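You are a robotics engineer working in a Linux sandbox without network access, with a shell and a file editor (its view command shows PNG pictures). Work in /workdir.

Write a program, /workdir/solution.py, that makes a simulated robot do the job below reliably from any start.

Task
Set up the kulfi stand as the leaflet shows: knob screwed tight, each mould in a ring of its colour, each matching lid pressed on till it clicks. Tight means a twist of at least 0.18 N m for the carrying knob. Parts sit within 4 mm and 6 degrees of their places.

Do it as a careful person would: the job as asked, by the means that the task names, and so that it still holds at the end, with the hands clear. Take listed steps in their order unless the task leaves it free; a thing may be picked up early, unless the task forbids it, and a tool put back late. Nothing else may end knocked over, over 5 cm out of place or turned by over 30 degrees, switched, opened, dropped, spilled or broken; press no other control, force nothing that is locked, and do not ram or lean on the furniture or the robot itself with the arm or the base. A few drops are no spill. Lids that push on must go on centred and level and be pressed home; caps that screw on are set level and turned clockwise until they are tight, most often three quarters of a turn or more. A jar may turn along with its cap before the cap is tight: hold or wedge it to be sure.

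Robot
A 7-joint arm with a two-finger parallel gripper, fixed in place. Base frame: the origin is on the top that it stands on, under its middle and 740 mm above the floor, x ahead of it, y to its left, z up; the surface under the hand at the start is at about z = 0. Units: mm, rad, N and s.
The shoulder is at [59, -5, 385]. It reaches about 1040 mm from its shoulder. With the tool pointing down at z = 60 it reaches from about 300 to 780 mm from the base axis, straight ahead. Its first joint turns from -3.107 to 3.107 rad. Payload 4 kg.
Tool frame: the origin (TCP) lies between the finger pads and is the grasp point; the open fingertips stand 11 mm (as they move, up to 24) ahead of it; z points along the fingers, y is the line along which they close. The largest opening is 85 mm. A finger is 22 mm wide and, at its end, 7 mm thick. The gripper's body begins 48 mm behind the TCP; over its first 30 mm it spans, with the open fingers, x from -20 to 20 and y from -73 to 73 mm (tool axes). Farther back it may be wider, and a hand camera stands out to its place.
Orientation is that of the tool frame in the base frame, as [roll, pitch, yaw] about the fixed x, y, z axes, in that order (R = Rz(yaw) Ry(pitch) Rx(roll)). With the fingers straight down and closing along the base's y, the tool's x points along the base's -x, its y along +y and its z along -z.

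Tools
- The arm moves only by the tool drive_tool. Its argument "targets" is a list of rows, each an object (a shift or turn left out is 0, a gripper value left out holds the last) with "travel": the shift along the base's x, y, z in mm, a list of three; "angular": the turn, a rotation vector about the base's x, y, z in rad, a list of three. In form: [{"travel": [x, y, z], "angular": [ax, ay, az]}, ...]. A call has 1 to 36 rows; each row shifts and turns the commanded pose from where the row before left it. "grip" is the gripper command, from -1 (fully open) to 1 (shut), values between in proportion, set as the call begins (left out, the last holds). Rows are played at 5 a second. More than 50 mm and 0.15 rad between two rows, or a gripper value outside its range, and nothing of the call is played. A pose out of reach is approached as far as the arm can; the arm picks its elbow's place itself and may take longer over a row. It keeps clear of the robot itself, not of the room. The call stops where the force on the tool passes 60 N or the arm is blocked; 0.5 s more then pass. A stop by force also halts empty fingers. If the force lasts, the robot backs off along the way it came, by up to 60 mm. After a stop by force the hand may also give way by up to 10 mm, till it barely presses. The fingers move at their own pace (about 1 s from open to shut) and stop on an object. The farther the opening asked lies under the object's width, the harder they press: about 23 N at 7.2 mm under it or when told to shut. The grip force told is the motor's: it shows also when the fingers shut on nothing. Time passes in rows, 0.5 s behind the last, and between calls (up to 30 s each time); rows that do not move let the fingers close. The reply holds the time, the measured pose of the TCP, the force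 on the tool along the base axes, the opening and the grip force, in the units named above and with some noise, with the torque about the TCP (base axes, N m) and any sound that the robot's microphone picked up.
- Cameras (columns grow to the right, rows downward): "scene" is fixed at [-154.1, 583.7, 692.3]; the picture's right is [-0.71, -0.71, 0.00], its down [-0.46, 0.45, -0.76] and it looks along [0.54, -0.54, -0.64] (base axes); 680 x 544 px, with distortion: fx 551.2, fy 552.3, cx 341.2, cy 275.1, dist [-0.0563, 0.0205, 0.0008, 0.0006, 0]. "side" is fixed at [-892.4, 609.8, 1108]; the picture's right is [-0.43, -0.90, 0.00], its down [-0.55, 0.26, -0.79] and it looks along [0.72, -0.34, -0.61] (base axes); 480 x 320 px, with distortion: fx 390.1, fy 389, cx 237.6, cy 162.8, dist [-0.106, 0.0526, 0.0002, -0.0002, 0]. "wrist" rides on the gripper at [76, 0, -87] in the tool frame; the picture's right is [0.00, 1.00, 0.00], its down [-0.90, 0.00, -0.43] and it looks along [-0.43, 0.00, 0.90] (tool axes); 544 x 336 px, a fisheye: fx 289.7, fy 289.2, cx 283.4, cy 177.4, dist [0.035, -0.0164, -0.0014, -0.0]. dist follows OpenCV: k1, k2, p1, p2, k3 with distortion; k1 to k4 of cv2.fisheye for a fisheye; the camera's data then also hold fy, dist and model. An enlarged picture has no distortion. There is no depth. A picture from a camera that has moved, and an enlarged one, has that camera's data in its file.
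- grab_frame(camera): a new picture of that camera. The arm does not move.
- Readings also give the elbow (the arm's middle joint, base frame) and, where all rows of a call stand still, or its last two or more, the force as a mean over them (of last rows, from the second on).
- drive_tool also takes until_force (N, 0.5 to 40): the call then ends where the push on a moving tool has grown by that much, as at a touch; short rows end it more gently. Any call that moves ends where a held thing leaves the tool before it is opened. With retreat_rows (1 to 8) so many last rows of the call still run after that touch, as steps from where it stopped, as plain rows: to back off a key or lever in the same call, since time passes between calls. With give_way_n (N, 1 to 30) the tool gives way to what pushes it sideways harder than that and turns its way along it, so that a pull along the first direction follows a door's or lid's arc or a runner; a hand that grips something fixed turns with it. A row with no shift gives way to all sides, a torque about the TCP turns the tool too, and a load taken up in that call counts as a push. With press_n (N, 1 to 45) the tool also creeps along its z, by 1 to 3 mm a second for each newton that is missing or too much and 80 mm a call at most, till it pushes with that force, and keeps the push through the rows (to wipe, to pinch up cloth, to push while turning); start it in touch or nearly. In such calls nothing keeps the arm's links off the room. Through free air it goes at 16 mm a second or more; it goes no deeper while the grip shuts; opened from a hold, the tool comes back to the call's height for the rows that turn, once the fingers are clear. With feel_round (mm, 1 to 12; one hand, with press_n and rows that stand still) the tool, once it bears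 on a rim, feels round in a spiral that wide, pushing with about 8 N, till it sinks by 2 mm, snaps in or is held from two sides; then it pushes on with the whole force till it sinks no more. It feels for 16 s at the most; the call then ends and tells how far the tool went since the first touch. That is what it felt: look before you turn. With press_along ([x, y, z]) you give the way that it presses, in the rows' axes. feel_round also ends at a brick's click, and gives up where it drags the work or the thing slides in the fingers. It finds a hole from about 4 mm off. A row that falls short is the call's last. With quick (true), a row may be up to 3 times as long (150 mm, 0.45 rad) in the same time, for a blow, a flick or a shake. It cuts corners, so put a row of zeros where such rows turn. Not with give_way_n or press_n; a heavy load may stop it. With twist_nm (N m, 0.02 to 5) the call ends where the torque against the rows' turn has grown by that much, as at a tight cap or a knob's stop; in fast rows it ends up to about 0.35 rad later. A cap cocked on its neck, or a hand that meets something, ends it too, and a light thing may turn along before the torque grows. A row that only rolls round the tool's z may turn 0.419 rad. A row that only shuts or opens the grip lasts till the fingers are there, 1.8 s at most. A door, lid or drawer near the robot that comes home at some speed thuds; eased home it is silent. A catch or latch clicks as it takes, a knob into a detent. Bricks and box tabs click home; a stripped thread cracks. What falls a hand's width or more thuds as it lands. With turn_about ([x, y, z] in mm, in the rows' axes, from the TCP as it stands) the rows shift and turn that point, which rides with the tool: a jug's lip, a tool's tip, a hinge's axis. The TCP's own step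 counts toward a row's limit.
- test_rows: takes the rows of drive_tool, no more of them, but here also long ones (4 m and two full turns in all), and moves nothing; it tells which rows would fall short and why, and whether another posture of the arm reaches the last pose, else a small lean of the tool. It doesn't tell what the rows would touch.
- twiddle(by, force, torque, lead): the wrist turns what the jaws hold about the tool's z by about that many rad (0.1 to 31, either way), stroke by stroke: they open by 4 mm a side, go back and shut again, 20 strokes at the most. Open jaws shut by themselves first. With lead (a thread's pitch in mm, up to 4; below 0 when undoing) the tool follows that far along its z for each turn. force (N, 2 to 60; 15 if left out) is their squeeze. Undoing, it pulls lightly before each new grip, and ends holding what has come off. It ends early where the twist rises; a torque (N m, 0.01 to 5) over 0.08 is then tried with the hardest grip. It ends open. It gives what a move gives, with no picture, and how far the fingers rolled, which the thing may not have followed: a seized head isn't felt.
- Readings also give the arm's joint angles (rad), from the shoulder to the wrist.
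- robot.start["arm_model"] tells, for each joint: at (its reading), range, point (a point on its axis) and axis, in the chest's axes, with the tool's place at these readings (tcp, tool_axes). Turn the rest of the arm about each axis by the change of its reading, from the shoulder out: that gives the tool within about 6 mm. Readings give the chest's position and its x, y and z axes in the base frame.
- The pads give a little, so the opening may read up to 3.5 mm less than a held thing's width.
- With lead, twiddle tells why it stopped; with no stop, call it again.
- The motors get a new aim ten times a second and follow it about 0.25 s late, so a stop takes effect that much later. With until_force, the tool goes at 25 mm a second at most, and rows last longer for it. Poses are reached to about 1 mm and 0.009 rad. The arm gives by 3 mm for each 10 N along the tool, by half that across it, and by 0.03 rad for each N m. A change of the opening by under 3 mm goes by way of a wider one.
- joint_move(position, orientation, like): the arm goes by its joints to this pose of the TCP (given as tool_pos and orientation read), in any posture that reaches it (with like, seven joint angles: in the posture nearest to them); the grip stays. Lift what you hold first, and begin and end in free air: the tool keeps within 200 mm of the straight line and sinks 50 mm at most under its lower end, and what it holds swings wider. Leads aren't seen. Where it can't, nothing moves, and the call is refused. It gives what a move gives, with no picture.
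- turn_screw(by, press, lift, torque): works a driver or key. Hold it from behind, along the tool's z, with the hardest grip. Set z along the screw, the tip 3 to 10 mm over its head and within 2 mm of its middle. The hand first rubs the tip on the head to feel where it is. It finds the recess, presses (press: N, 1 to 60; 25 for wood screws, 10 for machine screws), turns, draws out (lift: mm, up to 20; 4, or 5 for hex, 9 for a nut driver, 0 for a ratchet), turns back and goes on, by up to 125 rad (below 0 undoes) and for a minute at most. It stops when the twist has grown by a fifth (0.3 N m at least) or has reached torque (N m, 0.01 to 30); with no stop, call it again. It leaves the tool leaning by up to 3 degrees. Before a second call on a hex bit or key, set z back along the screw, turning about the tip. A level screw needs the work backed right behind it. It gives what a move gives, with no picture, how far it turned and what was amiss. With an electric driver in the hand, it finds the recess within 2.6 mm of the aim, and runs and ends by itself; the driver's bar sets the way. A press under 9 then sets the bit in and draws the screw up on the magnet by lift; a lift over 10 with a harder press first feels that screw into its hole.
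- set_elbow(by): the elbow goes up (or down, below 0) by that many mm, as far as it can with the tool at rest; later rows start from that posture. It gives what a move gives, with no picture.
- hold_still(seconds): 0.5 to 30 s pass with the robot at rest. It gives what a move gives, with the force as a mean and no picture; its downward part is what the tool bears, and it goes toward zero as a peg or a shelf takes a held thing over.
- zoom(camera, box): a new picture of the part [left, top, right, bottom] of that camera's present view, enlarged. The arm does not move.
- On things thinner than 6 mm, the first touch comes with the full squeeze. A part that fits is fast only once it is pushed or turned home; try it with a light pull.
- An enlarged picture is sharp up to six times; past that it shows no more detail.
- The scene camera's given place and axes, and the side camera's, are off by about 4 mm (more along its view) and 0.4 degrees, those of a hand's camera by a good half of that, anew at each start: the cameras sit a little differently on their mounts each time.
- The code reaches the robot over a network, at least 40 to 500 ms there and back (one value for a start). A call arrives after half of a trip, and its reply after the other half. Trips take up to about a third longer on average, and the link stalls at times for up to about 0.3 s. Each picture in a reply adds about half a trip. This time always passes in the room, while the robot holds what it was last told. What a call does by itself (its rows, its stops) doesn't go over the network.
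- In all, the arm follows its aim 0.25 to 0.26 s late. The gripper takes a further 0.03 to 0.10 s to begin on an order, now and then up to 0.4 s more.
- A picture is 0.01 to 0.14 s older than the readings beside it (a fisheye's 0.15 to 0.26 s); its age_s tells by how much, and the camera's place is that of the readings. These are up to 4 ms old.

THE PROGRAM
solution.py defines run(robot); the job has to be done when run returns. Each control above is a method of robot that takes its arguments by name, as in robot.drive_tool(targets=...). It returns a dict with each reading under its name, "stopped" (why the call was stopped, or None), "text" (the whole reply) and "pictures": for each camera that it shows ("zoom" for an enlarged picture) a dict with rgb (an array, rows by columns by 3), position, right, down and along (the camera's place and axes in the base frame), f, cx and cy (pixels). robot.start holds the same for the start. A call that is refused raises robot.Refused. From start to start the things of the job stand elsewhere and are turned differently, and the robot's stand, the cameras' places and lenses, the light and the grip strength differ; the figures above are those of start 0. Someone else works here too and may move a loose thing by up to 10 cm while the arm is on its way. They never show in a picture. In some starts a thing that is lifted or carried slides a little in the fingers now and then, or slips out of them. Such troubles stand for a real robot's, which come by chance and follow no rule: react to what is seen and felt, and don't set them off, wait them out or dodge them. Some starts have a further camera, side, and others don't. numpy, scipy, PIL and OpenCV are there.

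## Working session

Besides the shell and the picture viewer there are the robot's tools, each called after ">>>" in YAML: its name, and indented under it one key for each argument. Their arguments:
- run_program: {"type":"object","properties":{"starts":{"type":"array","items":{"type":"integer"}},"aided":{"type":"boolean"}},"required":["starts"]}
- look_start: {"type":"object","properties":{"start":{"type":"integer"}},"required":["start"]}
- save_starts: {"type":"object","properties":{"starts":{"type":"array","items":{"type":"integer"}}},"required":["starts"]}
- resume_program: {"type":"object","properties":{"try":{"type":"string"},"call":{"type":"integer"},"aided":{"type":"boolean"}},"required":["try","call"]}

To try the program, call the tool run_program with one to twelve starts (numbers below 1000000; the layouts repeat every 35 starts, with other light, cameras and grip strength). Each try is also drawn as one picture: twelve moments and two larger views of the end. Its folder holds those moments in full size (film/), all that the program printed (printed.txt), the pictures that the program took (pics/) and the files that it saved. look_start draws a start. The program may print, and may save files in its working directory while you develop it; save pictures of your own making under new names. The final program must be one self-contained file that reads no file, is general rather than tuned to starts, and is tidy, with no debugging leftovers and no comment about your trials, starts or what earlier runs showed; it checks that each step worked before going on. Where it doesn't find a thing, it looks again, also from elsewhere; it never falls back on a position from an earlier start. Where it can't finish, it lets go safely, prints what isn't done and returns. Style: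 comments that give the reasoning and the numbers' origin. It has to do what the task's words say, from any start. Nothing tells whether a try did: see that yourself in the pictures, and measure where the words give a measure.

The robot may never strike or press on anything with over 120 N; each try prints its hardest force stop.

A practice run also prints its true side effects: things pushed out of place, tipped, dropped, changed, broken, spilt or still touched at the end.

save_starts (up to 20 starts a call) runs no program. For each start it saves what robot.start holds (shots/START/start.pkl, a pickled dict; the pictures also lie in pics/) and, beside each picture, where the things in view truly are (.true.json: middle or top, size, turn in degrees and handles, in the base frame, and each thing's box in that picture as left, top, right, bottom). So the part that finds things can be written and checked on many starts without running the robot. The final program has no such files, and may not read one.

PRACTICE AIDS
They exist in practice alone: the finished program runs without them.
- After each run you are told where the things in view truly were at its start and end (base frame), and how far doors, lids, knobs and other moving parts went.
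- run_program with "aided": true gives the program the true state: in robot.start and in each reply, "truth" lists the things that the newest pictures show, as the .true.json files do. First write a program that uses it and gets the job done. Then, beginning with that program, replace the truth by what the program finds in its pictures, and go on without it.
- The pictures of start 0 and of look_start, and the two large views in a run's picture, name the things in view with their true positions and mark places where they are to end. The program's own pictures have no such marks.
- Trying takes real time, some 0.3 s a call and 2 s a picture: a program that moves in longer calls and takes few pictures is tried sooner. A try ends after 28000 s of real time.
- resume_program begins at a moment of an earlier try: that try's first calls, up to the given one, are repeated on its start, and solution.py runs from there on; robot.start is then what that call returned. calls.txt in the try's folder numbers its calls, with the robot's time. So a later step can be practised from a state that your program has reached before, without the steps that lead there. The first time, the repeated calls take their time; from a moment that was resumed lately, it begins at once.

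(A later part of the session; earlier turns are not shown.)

>>> run_program:
  starts: [10,0,32,14,5,27]
  aided: true

```text
start 10: the program crashed; ended at 74 s after 40 calls; force stops 0; side effects: kf spacer is still touched; picture: runs/025_start10/film.png
truly, at the start (base frame, mm): kulfi stand middle [217.0, 184.0, 44.0], turned -1.0 degrees; spacer tube middle [374.0, 323.0, 18.0], turned -38.0 degrees; ring rack middle [-9.0, 262.0, 15.0], turned 0.0 degrees; kulfi mould middle [541.0, 164.0, 40.0], turned -156.0 degrees; kulfi mould middle [366.0, 196.0, 40.0], turned -155.0 degrees; kulfi mould middle [470.0, 441.0, 40.0], turned 179.0 degrees; kulfi mould middle [406.0, 396.0, 40.0], turned 57.0 degrees; kulfi mould middle [537.0, 496.0, 40.0], turned 101.0 degrees; kulfi mould middle [467.0, 221.0, 40.0], turned -60.0 degrees; carrying knob middle [22.0, 383.0, 29.0], turned 174.0 degrees; mould lid middle [489.0, 322.0, 7.0], turned 87.0 degrees; mould lid middle [241.0, 356.0, 7.0], turned 98.0 degrees; mould lid middle [378.0, 117.0, 7.0], turned 22.0 degrees; mould lid middle [490.0, -50.0, 7.0], turned 115.0 degrees; mould lid middle [302.0, 51.0, 7.0], turned -174.0 degrees; mould lid middle [465.0, 73.0, 7.0], turned -4.0 degrees
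truly, at the end (base frame, mm): kulfi stand middle [217.0, 184.0, 44.0], turned -1.0 degrees; spacer tube middle [294.0, 254.0, 122.0], turned -47.0 degrees; ring rack middle [-9.0, 262.0, 15.0], turned 0.0 degrees; kulfi mould middle [541.0, 164.0, 40.0], turned -156.0 degrees; kulfi mould middle [366.0, 196.0, 40.0], turned -155.0 degrees; kulfi mould middle [470.0, 441.0, 40.0], turned 179.0 degrees; kulfi mould middle [406.0, 396.0, 40.0], turned 57.0 degrees; kulfi mould middle [537.0, 496.0, 40.0], turned 101.0 degrees; kulfi mould middle [467.0, 221.0, 40.0], turned -60.0 degrees; carrying knob middle [22.0, 383.0, 29.0], turned 174.0 degrees; mould lid middle [489.0, 322.0, 7.0], turned 87.0 degrees; mould lid middle [241.0, 356.0, 7.0], turned 98.0 degrees; mould lid middle [378.0, 117.0, 7.0], turned 22.0 degrees; mould lid middle [490.0, -50.0, 7.0], turned 115.0 degrees; mould lid middle [302.0, 51.0, 7.0], turned -174.0 degrees; mould lid middle [465.0, 73.0, 7.0], turned -4.0 degrees
Traceback (most recent call last):
  File "solution.py", line 1700, in run
    job.step()
    ~~~~~~~~^^
  File "solution.py", line 1661, in step
    if self.tries > 3 or not self.put_in():
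                             ~~~~~~~~~~~^^
  File "solution.py", line 1506, in put_in
    pose, goal = self.sight()
                 ~~~~~~~~~~^^
  File "solution.py", line 1445, in sight
    self.travel(raised(pose + aside, 146 - kind.seat) if kind is LID else raised(pose, 104 - kind.seat))
    ~~~~~~~~~~~^^^^^^^^^^^^^^^^^^^^^^^^^^^^^^^^^^^^^^^^^^^^^^^^^^^^^^^^^^^^^^^^^^^^^^^^^^^^^^^^^^^^^^^^^
  File "solution.py", line 1067, in travel
    self.move(goal)
    ~~~~~~~~~^^^^^^
  File "solution.py", line 1043, in move
    arm.follow(self.bench.route(start, goal, hand_points(arm.state["opening"], self.held)))
    ~~~~~~~~~~^^^^^^^^^^^^^^^^^^^^^^^^^^^^^^^^^^^^^^^^^^^^^^^^^^^^^^^^^^^^^^^^^^^^^^^^^^^^^
  File "solution.py", line 161, in follow
    if self.drive(part, **options):
       ~~~~~~~~~~^^^^^^^^^^^^^^^^^
  File "solution.py", line 132, in drive
    self.state = self.robot.drive_tool(
                 ~~~~~~~~~~~~~~~~~~~~~^
  File "solution.py", line 1750, in call
    if name == 'drive_tool' and DROP and (r := s.inject(kw)): return r
                                               ~~~~~~~~^^^^
  File "solution.py", line 1742, in inject
    s.drive_tool(targets=[{'angular': (y * tilt / 9).tolist()}] * 9)
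    ~~~~~~~~~~~~^^^^^^^^^^^^^^^^^^^^^^^^^^^^^^^^^^^^^^^^^^^^^^^^^^^^
  File "solution.py", line 1754, in call
    if 'targets' in kw: o['n'] = len(kw['targets']); o['d'] = np.round(np.sum([t['travel'] for t in kw['targets']], 0), 1).tolist()
                                                                               ~^^^^^^^^^^
KeyError: 'travel'

start 0: the program crashed; ended at 375 s after 216 calls; force stops 0; side effects: kf mould2 is still touched; picture: runs/025_start0/film.png
truly, at the start (base frame, mm): kulfi stand middle [361.0, 56.0, 44.0], turned -45.0 degrees; spacer tube middle [523.0, 41.0, 18.0], turned 34.0 degrees; ring rack middle [166.0, 212.0, 15.0], turned -24.0 degrees; kulfi mould middle [363.0, -128.0, 40.0], turned 169.0 degrees; kulfi mould middle [611.0, 68.0, 40.0], turned -64.0 degrees; kulfi mould middle [677.0, 148.0, 40.0], turned -36.0 degrees; kulfi mould middle [742.0, 112.0, 40.0], turned -164.0 degrees; kulfi mould middle [723.0, -75.0, 40.0], turned 180.0 degrees; kulfi mould middle [589.0, -16.0, 40.0], turned -132.0 degrees; carrying knob middle [315.0, 351.0, 29.0], turned 73.0 degrees; mould lid middle [450.0, -54.0, 7.0], turned -62.0 degrees; mould lid middle [517.0, -104.0, 7.0], turned 72.0 degrees; mould lid middle [564.0, -180.0, 7.0], turned 92.0 degrees; mould lid middle [373.0, -276.0, 7.0], turned -172.0 degrees; mould lid middle [202.0, -25.0, 7.0], turned 175.0 degrees; mould lid middle [455.0, 192.0, 7.0], turned -15.0 degrees
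truly, at the end (base frame, mm): kulfi stand middle [361.0, 56.0, 44.0], turned -45.0 degrees; spacer tube middle [360.0, 57.0, 25.0], turned 42.0 degrees; ring rack middle [361.0, 57.0, 58.0], turned -45.0 degrees; kulfi mould middle [404.0, 13.0, 47.0], turned -175.0 degrees; kulfi mould middle [420.0, 71.0, 47.0], turned 61.0 degrees; kulfi mould middle [662.0, 140.0, 146.0], turned -34.0 degrees; kulfi mould middle [742.0, 112.0, 40.0], turned -164.0 degrees; kulfi mould middle [723.0, -75.0, 40.0], turned 180.0 degrees; kulfi mould middle [377.0, 118.0, 47.0], turned -133.0 degrees; carrying knob middle [361.0, 57.0, 101.0], turned 60.0 degrees; mould lid middle [450.0, -54.0, 7.0], turned -62.0 degrees; mould lid middle [517.0, -104.0, 7.0], turned 72.0 degrees; mould lid middle [564.0, -180.0, 7.0], turned 92.0 degrees; mould lid middle [373.0, -276.0, 7.0], turned -172.0 degrees; mould lid middle [202.0, -25.0, 7.0], turned 175.0 degrees; mould lid middle [455.0, 192.0, 7.0], turned -15.0 degrees
the white spacer is not between the fingers; looking again
   at call 34
Traceback (most recent call last):
  File "solution.py", line 1700, in run
    job.step()
    ~~~~~~~~^^
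  File "solution.py", line 1661, in step
    if self.tries > 3 or not self.put_in():
                             ~~~~~~~~~~~^^
  File "solution.py", line 1506, in put_in
    pose, goal = self.sight()
                 ~~~~~~~~~~^^
  File "solution.py", line 1445, in sight
    self.travel(raised(pose + aside, 146 - kind.seat) if kind is LID else raised(pose, 104 - kind.seat))
    ~~~~~~~~~~~^^^^^^^^^^^^^^^^^^^^^^^^^^^^^^^^^^^^^^^^^^^^^^^^^^^^^^^^^^^^^^^^^^^^^^^^^^^^^^^^^^^^^^^^^
  File "solution.py", line 1067, in travel
    self.move(goal)
    ~~~~~~~~~^^^^^^
  File "solution.py", line 1043, in move
    arm.follow(self.bench.route(start, goal, hand_points(arm.state["opening"], self.held)))
    ~~~~~~~~~~^^^^^^^^^^^^^^^^^^^^^^^^^^^^^^^^^^^^^^^^^^^^^^^^^^^^^^^^^^^^^^^^^^^^^^^^^^^^^
  File "solution.py", line 161, in follow
    if self.drive(part, **options):
       ~~~~~~~~~~^^^^^^^^^^^^^^^^^
  File "solution.py", line 132, in drive
    self.state = self.robot.drive_tool(
                 ~~~~~~~~~~~~~~~~~~~~~^
  File "solution.py", line 1750, in call
    if name == 'drive_tool' and DROP and (r := s.inject(kw)): return r
                                               ~~~~~~~~^^^^
  File "solution.py", line 1742, in inject
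    s.drive_tool(targets=[{'angular': (y * tilt / 9).tolist()}] * 9)
    ~~~~~~~~~~~~^^^^^^^^^^^^^^^^^^^^^^^^^^^^^^^^^^^^^^^^^^^^^^^^^^^^
  File "solution.py", line 1754, in call
    if 'targets' in kw: o['n'] = len(kw['targets']); o['d'] = np.round(np.sum([t['travel'] for t in kw['targets']], 0), 1).tolist()
                                                                               ~^^^^^^^^^^
KeyError: 'travel'

start 32: the program crashed; ended at 122 s after 79 calls; force stops 0; side effects: kf handle is still touched; picture: runs/025_start32/film.png
truly, at the start (base frame, mm): kulfi stand middle [311.0, -92.0, 44.0], turned -35.0 degrees; spacer tube middle [710.0, -89.0, 18.0], turned 14.0 degrees; ring rack middle [228.0, 229.0, 15.0], turned 53.0 degrees; kulfi mould middle [777.0, 55.0, 40.0], turned 134.0 degrees; kulfi mould middle [635.0, -129.0, 40.0], turned -90.0 degrees; kulfi mould middle [392.0, 57.0, 40.0], turned -22.0 degrees; kulfi mould middle [476.0, 52.0, 40.0], turned -48.0 degrees; kulfi mould middle [761.0, -163.0, 40.0], turned -30.0 degrees; kulfi mould middle [515.0, -12.0, 40.0], turned 12.0 degrees; carrying knob middle [433.0, 112.0, 29.0], turned -33.0 degrees; mould lid middle [516.0, -161.0, 7.0], turned -3.0 degrees; mould lid middle [398.0, -420.0, 7.0], turned 112.0 degrees; mould lid middle [601.0, 4.0, 7.0], turned -140.0 degrees; mould lid middle [417.0, -233.0, 7.0], turned -105.0 degrees; mould lid middle [537.0, -336.0, 7.0], turned -158.0 degrees; mould lid middle [614.0, -256.0, 7.0], turned -66.0 degrees
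truly, at the end (base frame, mm): kulfi stand middle [311.0, -92.0, 44.0], turned -35.0 degrees; spacer tube middle [310.0, -91.0, 25.0], turned 17.0 degrees; ring rack middle [311.0, -91.0, 58.0], turned 86.0 degrees; kulfi mould middle [777.0, 55.0, 40.0], turned 134.0 degrees; kulfi mould middle [635.0, -129.0, 40.0], turned -90.0 degrees; kulfi mould middle [392.0, 57.0, 40.0], turned -22.0 degrees; kulfi mould middle [476.0, 52.0, 40.0], turned -48.0 degrees; kulfi mould middle [761.0, -163.0, 40.0], turned -30.0 degrees; kulfi mould middle [515.0, -12.0, 40.0], turned 12.0 degrees; carrying knob middle [423.0, 95.0, 134.0], turned -33.0 degrees; mould lid middle [516.0, -161.0, 7.0], turned -3.0 degrees; mould lid middle [398.0, -420.0, 7.0], turned 112.0 degrees; mould lid middle [601.0, 4.0, 7.0], turned -140.0 degrees; mould lid middle [417.0, -233.0, 7.0], turned -105.0 degrees; mould lid middle [537.0, -336.0, 7.0], turned -158.0 degrees; mould lid middle [614.0, -256.0, 7.0], turned -66.0 degrees
Traceback (most recent call last):
  File "solution.py", line 1700, in run
    job.step()
    ~~~~~~~~^^
  File "solution.py", line 1661, in step
    if self.tries > 3 or not self.put_in():
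                             ~~~~~~~~~~~^^
  File "solution.py", line 1506, in put_in
    pose, goal = self.sight()
                 ~~~~~~~~~~^^
  File "solution.py", line 1445, in sight
    self.travel(raised(pose + aside, 146 - kind.seat) if kind is LID else raised(pose, 104 - kind.seat))
    ~~~~~~~~~~~^^^^^^^^^^^^^^^^^^^^^^^^^^^^^^^^^^^^^^^^^^^^^^^^^^^^^^^^^^^^^^^^^^^^^^^^^^^^^^^^^^^^^^^^^
  File "solution.py", line 1067, in travel
    self.move(goal)
    ~~~~~~~~~^^^^^^
  File "solution.py", line 1043, in move
    arm.follow(self.bench.route(start, goal, hand_points(arm.state["opening"], self.held)))
    ~~~~~~~~~~^^^^^^^^^^^^^^^^^^^^^^^^^^^^^^^^^^^^^^^^^^^^^^^^^^^^^^^^^^^^^^^^^^^^^^^^^^^^^
  File "solution.py", line 161, in follow
    if self.drive(part, **options):
       ~~~~~~~~~~^^^^^^^^^^^^^^^^^
  File "solution.py", line 132, in drive
    self.state = self.robot.drive_tool(
                 ~~~~~~~~~~~~~~~~~~~~~^
  File "solution.py", line 1750, in call
    if name == 'drive_tool' and DROP and (r := s.inject(kw)): return r
                                               ~~~~~~~~^^^^
  File "solution.py", line 1742, in inject
    s.drive_tool(targets=[{'angular': (y * tilt / 9).tolist()}] * 9)
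    ~~~~~~~~~~~~^^^^^^^^^^^^^^^^^^^^^^^^^^^^^^^^^^^^^^^^^^^^^^^^^^^^
  File "solution.py", line 1754, in call
    if 'targets' in kw: o['n'] = len(kw['targets']); o['d'] = np.round(np.sum([t['travel'] for t in kw['targets']], 0), 1).tolist()
                                                                               ~^^^^^^^^^^
KeyError: 'travel'

start 14: the program crashed; ended at 122 s after 71 calls; force stops 0; side effects: kf handle is still touched; picture: runs/025_start14/film.png
truly, at the start (base frame, mm): kulfi stand middle [465.0, -23.0, 44.0], turned -39.0 degrees; spacer tube middle [356.0, -197.0, 18.0], turned 68.0 degrees; ring rack middle [335.0, 177.0, 15.0], turned 75.0 degrees; kulfi mould middle [733.0, -112.0, 40.0], turned 50.0 degrees; kulfi mould middle [813.0, -137.0, 40.0], turned -178.0 degrees; kulfi mould middle [796.0, -34.0, 40.0], turned 173.0 degrees; kulfi mould middle [407.0, -330.0, 40.0], turned 79.0 degrees; kulfi mould middle [554.0, 91.0, 40.0], turned 47.0 degrees; kulfi mould middle [645.0, 31.0, 40.0], turned -32.0 degrees; carrying knob middle [378.0, -127.0, 29.0], turned 62.0 degrees; mould lid middle [646.0, -304.0, 7.0], turned -42.0 degrees; mould lid middle [692.0, -53.0, 7.0], turned 147.0 degrees; mould lid middle [585.0, -140.0, 7.0], turned 0.0 degrees; mould lid middle [556.0, -404.0, 7.0], turned -119.0 degrees; mould lid middle [453.0, -211.0, 7.0], turned -7.0 degrees; mould lid middle [672.0, -207.0, 7.0], turned -70.0 degrees
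truly, at the end (base frame, mm): kulfi stand middle [465.0, -23.0, 44.0], turned -39.0 degrees; spacer tube middle [464.0, -23.0, 25.0], turned 68.0 degrees; ring rack middle [464.0, -22.0, 58.0], turned 81.0 degrees; kulfi mould middle [733.0, -112.0, 40.0], turned 50.0 degrees; kulfi mould middle [813.0, -137.0, 40.0], turned -178.0 degrees; kulfi mould middle [796.0, -34.0, 40.0], turned 173.0 degrees; kulfi mould middle [407.0, -330.0, 40.0], turned 79.0 degrees; kulfi mould middle [554.0, 91.0, 40.0], turned 47.0 degrees; kulfi mould middle [645.0, 31.0, 40.0], turned -32.0 degrees; carrying knob middle [378.0, -126.0, 68.0], turned 62.0 degrees; mould lid middle [646.0, -304.0, 7.0], turned -42.0 degrees; mould lid middle [692.0, -53.0, 7.0], turned 147.0 degrees; mould lid middle [585.0, -140.0, 7.0], turned 0.0 degrees; mould lid middle [556.0, -404.0, 7.0], turned -119.0 degrees; mould lid middle [453.0, -211.0, 7.0], turned -7.0 degrees; mould lid middle [672.0, -207.0, 7.0], turned -70.0 degrees
Traceback (most recent call last):
  File "solution.py", line 1700, in run
    job.step()
    ~~~~~~~~^^
  File "solution.py", line 1661, in step
    if self.tries > 3 or not self.put_in():
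                             ~~~~~~~~~~~^^
  File "solution.py", line 1506, in put_in
    pose, goal = self.sight()
                 ~~~~~~~~~~^^
  File "solution.py", line 1445, in sight
    self.travel(raised(pose + aside, 146 - kind.seat) if kind is LID else raised(pose, 104 - kind.seat))
    ~~~~~~~~~~~^^^^^^^^^^^^^^^^^^^^^^^^^^^^^^^^^^^^^^^^^^^^^^^^^^^^^^^^^^^^^^^^^^^^^^^^^^^^^^^^^^^^^^^^^
  File "solution.py", line 1067, in travel
    self.move(goal)
    ~~~~~~~~~^^^^^^
  File "solution.py", line 1043, in move
    arm.follow(self.bench.route(start, goal, hand_points(arm.state["opening"], self.held)))
    ~~~~~~~~~~^^^^^^^^^^^^^^^^^^^^^^^^^^^^^^^^^^^^^^^^^^^^^^^^^^^^^^^^^^^^^^^^^^^^^^^^^^^^^
  File "solution.py", line 161, in follow
    if self.drive(part, **options):
       ~~~~~~~~~~^^^^^^^^^^^^^^^^^
  File "solution.py", line 132, in drive
    self.state = self.robot.drive_tool(
                 ~~~~~~~~~~~~~~~~~~~~~^
  File "solution.py", line 1750, in call
    if name == 'drive_tool' and DROP and (r := s.inject(kw)): return r
                                               ~~~~~~~~^^^^
  File "solution.py", line 1742, in inject
    s.drive_tool(targets=[{'angular': (y * tilt / 9).tolist()}] * 9)
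    ~~~~~~~~~~~~^^^^^^^^^^^^^^^^^^^^^^^^^^^^^^^^^^^^^^^^^^^^^^^^^^^^
  File "solution.py", line 1754, in call
    if 'targets' in kw: o['n'] = len(kw['targets']); o['d'] = np.round(np.sum([t['travel'] for t in kw['targets']], 0), 1).tolist()
                                                                               ~^^^^^^^^^^
KeyError: 'travel'

start 5: the program crashed; ended at 122 s after 57 calls; force stops 0; side effects: kf rack is still touched; picture: runs/025_start5/film.png
truly, at the start (base frame, mm): kulfi stand middle [396.0, 21.0, 44.0], turned -45.0 degrees; spacer tube middle [593.0, 24.0, 18.0], turned -160.0 degrees; ring rack middle [207.0, 176.0, 15.0], turned -40.0 degrees; kulfi mould middle [528.0, -114.0, 40.0], turned 140.0 degrees; kulfi mould middle [529.0, -227.0, 40.0], turned 8.0 degrees; kulfi mould middle [381.0, 255.0, 40.0], turned 141.0 degrees; kulfi mould middle [298.0, -188.0, 40.0], turned 91.0 degrees; kulfi mould middle [710.0, -87.0, 40.0], turned -138.0 degrees; kulfi mould middle [641.0, -28.0, 40.0], turned 33.0 degrees; carrying knob middle [538.0, 57.0, 29.0], turned -138.0 degrees; mould lid middle [352.0, -109.0, 7.0], turned -43.0 degrees; mould lid middle [435.0, -285.0, 7.0], turned -68.0 degrees; mould lid middle [660.0, -159.0, 7.0], turned 83.0 degrees; mould lid middle [628.0, -237.0, 7.0], turned -33.0 degrees; mould lid middle [717.0, 51.0, 7.0], turned -99.0 degrees; mould lid middle [562.0, -52.0, 7.0], turned -47.0 degrees
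truly, at the end (base frame, mm): kulfi stand middle [396.0, 21.0, 44.0], turned -45.0 degrees; spacer tube middle [397.0, 21.0, 25.0], turned -160.0 degrees; ring rack middle [300.0, 130.0, 54.0], turned -40.0 degrees; kulfi mould middle [528.0, -114.0, 40.0], turned 140.0 degrees; kulfi mould middle [529.0, -227.0, 40.0], turned 8.0 degrees; kulfi mould middle [381.0, 255.0, 40.0], turned 141.0 degrees; kulfi mould middle [298.0, -188.0, 40.0], turned 91.0 degrees; kulfi mould middle [710.0, -87.0, 40.0], turned -138.0 degrees; kulfi mould middle [641.0, -28.0, 40.0], turned 33.0 degrees; carrying knob middle [538.0, 57.0, 29.0], turned -138.0 degrees; mould lid middle [352.0, -109.0, 7.0], turned -43.0 degrees; mould lid middle [435.0, -285.0, 7.0], turned -68.0 degrees; mould lid middle [660.0, -159.0, 7.0], turned 83.0 degrees; mould lid middle [628.0, -237.0, 7.0], turned -33.0 degrees; mould lid middle [717.0, 51.0, 7.0], turned -99.0 degrees; mould lid middle [562.0, -52.0, 7.0], turned -47.0 degrees
Traceback (most recent call last):
  File "solution.py", line 1700, in run
    job.step()
    ~~~~~~~~^^
  File "solution.py", line 1661, in step
    if self.tries > 3 or not self.put_in():
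                             ~~~~~~~~~~~^^
  File "solution.py", line 1506, in put_in
    pose, goal = self.sight()
                 ~~~~~~~~~~^^
  File "solution.py", line 1445, in sight
    self.travel(raised(pose + aside, 146 - kind.seat) if kind is LID else raised(pose, 104 - kind.seat))
    ~~~~~~~~~~~^^^^^^^^^^^^^^^^^^^^^^^^^^^^^^^^^^^^^^^^^^^^^^^^^^^^^^^^^^^^^^^^^^^^^^^^^^^^^^^^^^^^^^^^^
  File "solution.py", line 1067, in travel
    self.move(goal)
    ~~~~~~~~~^^^^^^
  File "solution.py", line 1043, in move
    arm.follow(self.bench.route(start, goal, hand_points(arm.state["opening"], self.held)))
    ~~~~~~~~~~^^^^^^^^^^^^^^^^^^^^^^^^^^^^^^^^^^^^^^^^^^^^^^^^^^^^^^^^^^^^^^^^^^^^^^^^^^^^^
  File "solution.py", line 161, in follow
    if self.drive(part, **options):
       ~~~~~~~~~~^^^^^^^^^^^^^^^^^
  File "solution.py", line 132, in drive
    self.state = self.robot.drive_tool(
                 ~~~~~~~~~~~~~~~~~~~~~^
  File "solution.py", line 1750, in call
    if name == 'drive_tool' and DROP and (r := s.inject(kw)): return r
                                               ~~~~~~~~^^^^
  File "solution.py", line 1742, in inject
    s.drive_tool(targets=[{'angular': (y * tilt / 9).tolist()}] * 9)
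    ~~~~~~~~~~~~^^^^^^^^^^^^^^^^^^^^^^^^^^^^^^^^^^^^^^^^^^^^^^^^^^^^
  File "solution.py", line 1754, in call
    if 'targets' in kw: o['n'] = len(kw['targets']); o['d'] = np.round(np.sum([t['travel'] for t in kw['targets']], 0), 1).tolist()
                                                                               ~^^^^^^^^^^
KeyError: 'travel'

start 27: the program crashed; ended at 124 s after 69 calls; force stops 0; side effects: kf rack is still touched; picture: runs/025_start27/film.png
truly, at the start (base frame, mm): kulfi stand middle [441.0, -160.0, 44.0], turned -43.0 degrees; spacer tube middle [277.0, -275.0, 18.0], turned 94.0 degrees; ring rack middle [315.0, 78.0, 15.0], turned -24.0 degrees; kulfi mould middle [544.0, -59.0, 40.0], turned -173.0 degrees; kulfi mould middle [589.0, -112.0, 40.0], turned -55.0 degrees; kulfi mould middle [751.0, -114.0, 40.0], turned -106.0 degrees; kulfi mould middle [640.0, -202.0, 40.0], turned -137.0 degrees; kulfi mould middle [814.0, -78.0, 40.0], turned -43.0 degrees; kulfi mould middle [716.0, -217.0, 40.0], turned 131.0 degrees; carrying knob middle [516.0, 21.0, 29.0], turned 50.0 degrees; mould lid middle [357.0, -345.0, 7.0], turned -104.0 degrees; mould lid middle [488.0, -438.0, 7.0], turned -51.0 degrees; mould lid middle [565.0, -379.0, 7.0], turned -136.0 degrees; mould lid middle [525.0, -318.0, 7.0], turned 102.0 degrees; mould lid middle [309.0, -212.0, 7.0], turned -40.0 degrees; mould lid middle [672.0, -381.0, 7.0], turned -30.0 degrees
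truly, at the end (base frame, mm): kulfi stand middle [441.0, -160.0, 44.0], turned -43.0 degrees; spacer tube middle [441.0, -159.0, 25.0], turned 124.0 degrees; ring rack middle [346.0, 17.0, 120.0], turned -29.0 degrees; kulfi mould middle [544.0, -59.0, 40.0], turned -173.0 degrees; kulfi mould middle [589.0, -112.0, 40.0], turned -55.0 degrees; kulfi mould middle [751.0, -114.0, 40.0], turned -106.0 degrees; kulfi mould middle [640.0, -202.0, 40.0], turned -137.0 degrees; kulfi mould middle [814.0, -78.0, 40.0], turned -43.0 degrees; kulfi mould middle [716.0, -217.0, 40.0], turned 131.0 degrees; carrying knob middle [516.0, 21.0, 29.0], turned 50.0 degrees; mould lid middle [357.0, -345.0, 7.0], turned -104.0 degrees; mould lid middle [488.0, -438.0, 7.0], turned -51.0 degrees; mould lid middle [565.0, -379.0, 7.0], turned -136.0 degrees; mould lid middle [525.0, -318.0, 7.0], turned 102.0 degrees; mould lid middle [309.0, -212.0, 7.0], turned -40.0 degrees; mould lid middle [672.0, -381.0, 7.0], turned -30.0 degrees
the white spacer is not where it was; looking again
   at call 31
Traceback (most recent call last):
  File "solution.py", line 1700, in run
    job.step()
    ~~~~~~~~^^
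  File "solution.py", line 1661, in step
    if self.tries > 3 or not self.put_in():
                             ~~~~~~~~~~~^^
  File "solution.py", line 1506, in put_in
    pose, goal = self.sight()
                 ~~~~~~~~~~^^
  File "solution.py", line 1445, in sight
    self.travel(raised(pose + aside, 146 - kind.seat) if kind is LID else raised(pose, 104 - kind.seat))
    ~~~~~~~~~~~^^^^^^^^^^^^^^^^^^^^^^^^^^^^^^^^^^^^^^^^^^^^^^^^^^^^^^^^^^^^^^^^^^^^^^^^^^^^^^^^^^^^^^^^^
  File "solution.py", line 1067, in travel
    self.move(goal)
    ~~~~~~~~~^^^^^^
  File "solution.py", line 1043, in move
    arm.follow(self.bench.route(start, goal, hand_points(arm.state["opening"], self.held)))
    ~~~~~~~~~~^^^^^^^^^^^^^^^^^^^^^^^^^^^^^^^^^^^^^^^^^^^^^^^^^^^^^^^^^^^^^^^^^^^^^^^^^^^^^
  File "solution.py", line 161, in follow
    if self.drive(part, **options):
       ~~~~~~~~~~^^^^^^^^^^^^^^^^^
  File "solution.py", line 132, in drive
    self.state = self.robot.drive_tool(
                 ~~~~~~~~~~~~~~~~~~~~~^
  File "solution.py", line 1750, in call
    if name == 'drive_tool' and DROP and (r := s.inject(kw)): return r
                                               ~~~~~~~~^^^^
  File "solution.py", line 1742, in inject
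    s.drive_tool(targets=[{'angular': (y * tilt / 9).tolist()}] * 9)
    ~~~~~~~~~~~~^^^^^^^^^^^^^^^^^^^^^^^^^^^^^^^^^^^^^^^^^^^^^^^^^^^^
  File "solution.py", line 1754, in call
    if 'targets' in kw: o['n'] = len(kw['targets']); o['d'] = np.round(np.sum([t['travel'] for t in kw['targets']], 0), 1).tolist()
                                                                               ~^^^^^^^^^^
KeyError: 'travel'
```

```bash
cd /workdir && cat build.sh && cat tmp/spy.py && wc -l src/*.py && ls runs | tail -8
```

```text
#!/bin/bash
# build.sh dev ['{"mould":.5}'] | final
cd /workdir
if [ "$1" = final ]; then cat src/p*.py | grep -v '  # dev$' > solution.py; else cat src/p*.py tmp/spy.py | sed "s/^DROP = {}/DROP = ${2:-{\}}/" > solution.py; fi
python3 -m py_compile solution.py && wc -l solution.py

# ======== dev only
import pickle as _pickle
np.set_printoptions(precision=2, suppress=True, linewidth=200)
DROP = {}
_LOG = open('log.txt', 'w')
def log(*a): print(*a, file=_LOG, flush=True)
_SKIP = ('stopped','text','time','tool_pos','orientation','force','wrist_torque','opening','finger_force','joint angles','elbow',"joints allow a turn about the tool's z of",'chest position','chest axes','truth','pictures','arm_model','mean force')
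class Spy:
    def __init__(s, robot):
        s.robot, s.start, s.Refused, s.n = robot, robot.start, robot.Refused, 0
        s.out = open('calls.pkl', 'wb'); s.truth = robot.start.get('truth'); s.keep('start', {}, robot.start)
    def keep(s, name, kw, r):
        q = dict(r); q['pictures'] = {c: {k: v for k, v in p.items() if k != 'rgb'} for c, p in (r.get('pictures') or {}).items()}
        _pickle.dump((name, kw, q), s.out); s.out.flush()
    busy, armed, dropped = False, None, 0
    rng = np.random.default_rng()
    def inject(s, kw):
        job = s.job
        if s.busy: return
        if not job.held: s.armed = None; return
        if 'until_force' in kw or 'twist_nm' in kw or len(kw['targets']) < 7 or 'press_n' in kw: return
        if s.armed is None: s.armed = s.rng.random() < DROP.get(job.held.kind.name, 0) and s.dropped < 5
        if not s.armed: return
        s.busy, s.armed = True, False; s.dropped += 1
        k = int(s.rng.integers(1, len(kw['targets']) - 1))
        r = s.drive_tool(targets=kw['targets'][:k])
        y = Rotation.from_euler('xyz', r['orientation']).as_matrix()[:, 1]
        if r['tool_pos'][2] - job.held.kind.height > 40:
            tilt = s.rng.uniform(-0.3, 0.5 if job.held.kind is not LID else 1.2) * (job.held.kind is not RACK)
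            s.drive_tool(targets=[{'angular': (y * tilt / 9).tolist()}] * 9)
        s.drive_tool(targets=[{}], grip=1 - 2 * (r['opening'] + 14) / 85)
        s.drive_tool(targets=[{}] * 5)
        r = dict(s.drive_tool(targets=[{}], grip=1.0)); r['stopped'] = 'INJECTED DROP of ' + str(job.held) + ' at ' + str(r['tool_pos'])
        s.busy = False
        return r
    def __getattr__(s, name):
        def call(**kw):
            if name == 'drive_tool' and DROP and (r := s.inject(kw)): return r
            r = getattr(s.robot, name)(**kw); s.n += 1; s.keep(name, kw, r)
            if r.get('truth'): s.truth = r['truth']
            o = {k: v for k, v in kw.items() if k != 'targets'}
            if 'targets' in kw: o['n'] = len(kw['targets']); o['d'] = np.round(np.sum([t['travel'] for t in kw['targets']], 0), 1).tolist()
            if 'tool_pos' in r and name not in ('zoom', 'grab_frame'):
                log(f'#{s.n}', name, o, 't', r['time'], r['tool_pos'], 'F', r['force'], 'Mz', r['wrist_torque'][2], 'w', r['opening'], 'q', np.round(r['joint angles'], 1), r['stopped'] or '', {k: v for k, v in r.items() if k not in _SKIP and k not in str(r['stopped'])} or '')
            else: log(f'#{s.n}', name, o, r['text'][:200] if name == 'test_rows' else '')
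            return r
        return call

_NAME={'kulfi stand':'stand','spacer tube':'spacer','ring rack':'rack','carrying knob':'knob','kulfi mould':'mould','mould lid':'lid'}
def truth(job, thing, full=False):
    T=[t for t in (job.robot.truth or []) if _NAME.get(t['name'])==thing.kind.name]
    if not T: return None
    t=min(T,key=lambda t:norm(t['centre']-thing.middle)); e=np.round(thing.middle-t['centre'],1).tolist()
    if thing.kind.name in('stand','rack'): e.append(round(float(np.degrees(wrap(thing.turn-np.radians(t['yaw']),SIXTH))),1))
    return (e,{k:v for k,v in t.items() if k not in('name','size','box')}) if full else e
def report(job):
    job.robot.truth=job.robot.start.get('truth'); log('   errors',[(str(t),truth(job,t) and truth(job,t)[:2]) for t in job.bench.things()])
   57 src/p00_head.py
  140 src/p10_arm.py
  166 src/p20_things.py
  169 src/p30_view.py
  320 src/p40_find.py
  150 src/p50_bench.py
  709 src/p60_job.py
 1711 total
024_start32
024_start34
025_start0
025_start10
025_start14
025_start27
025_start32
025_start5
```

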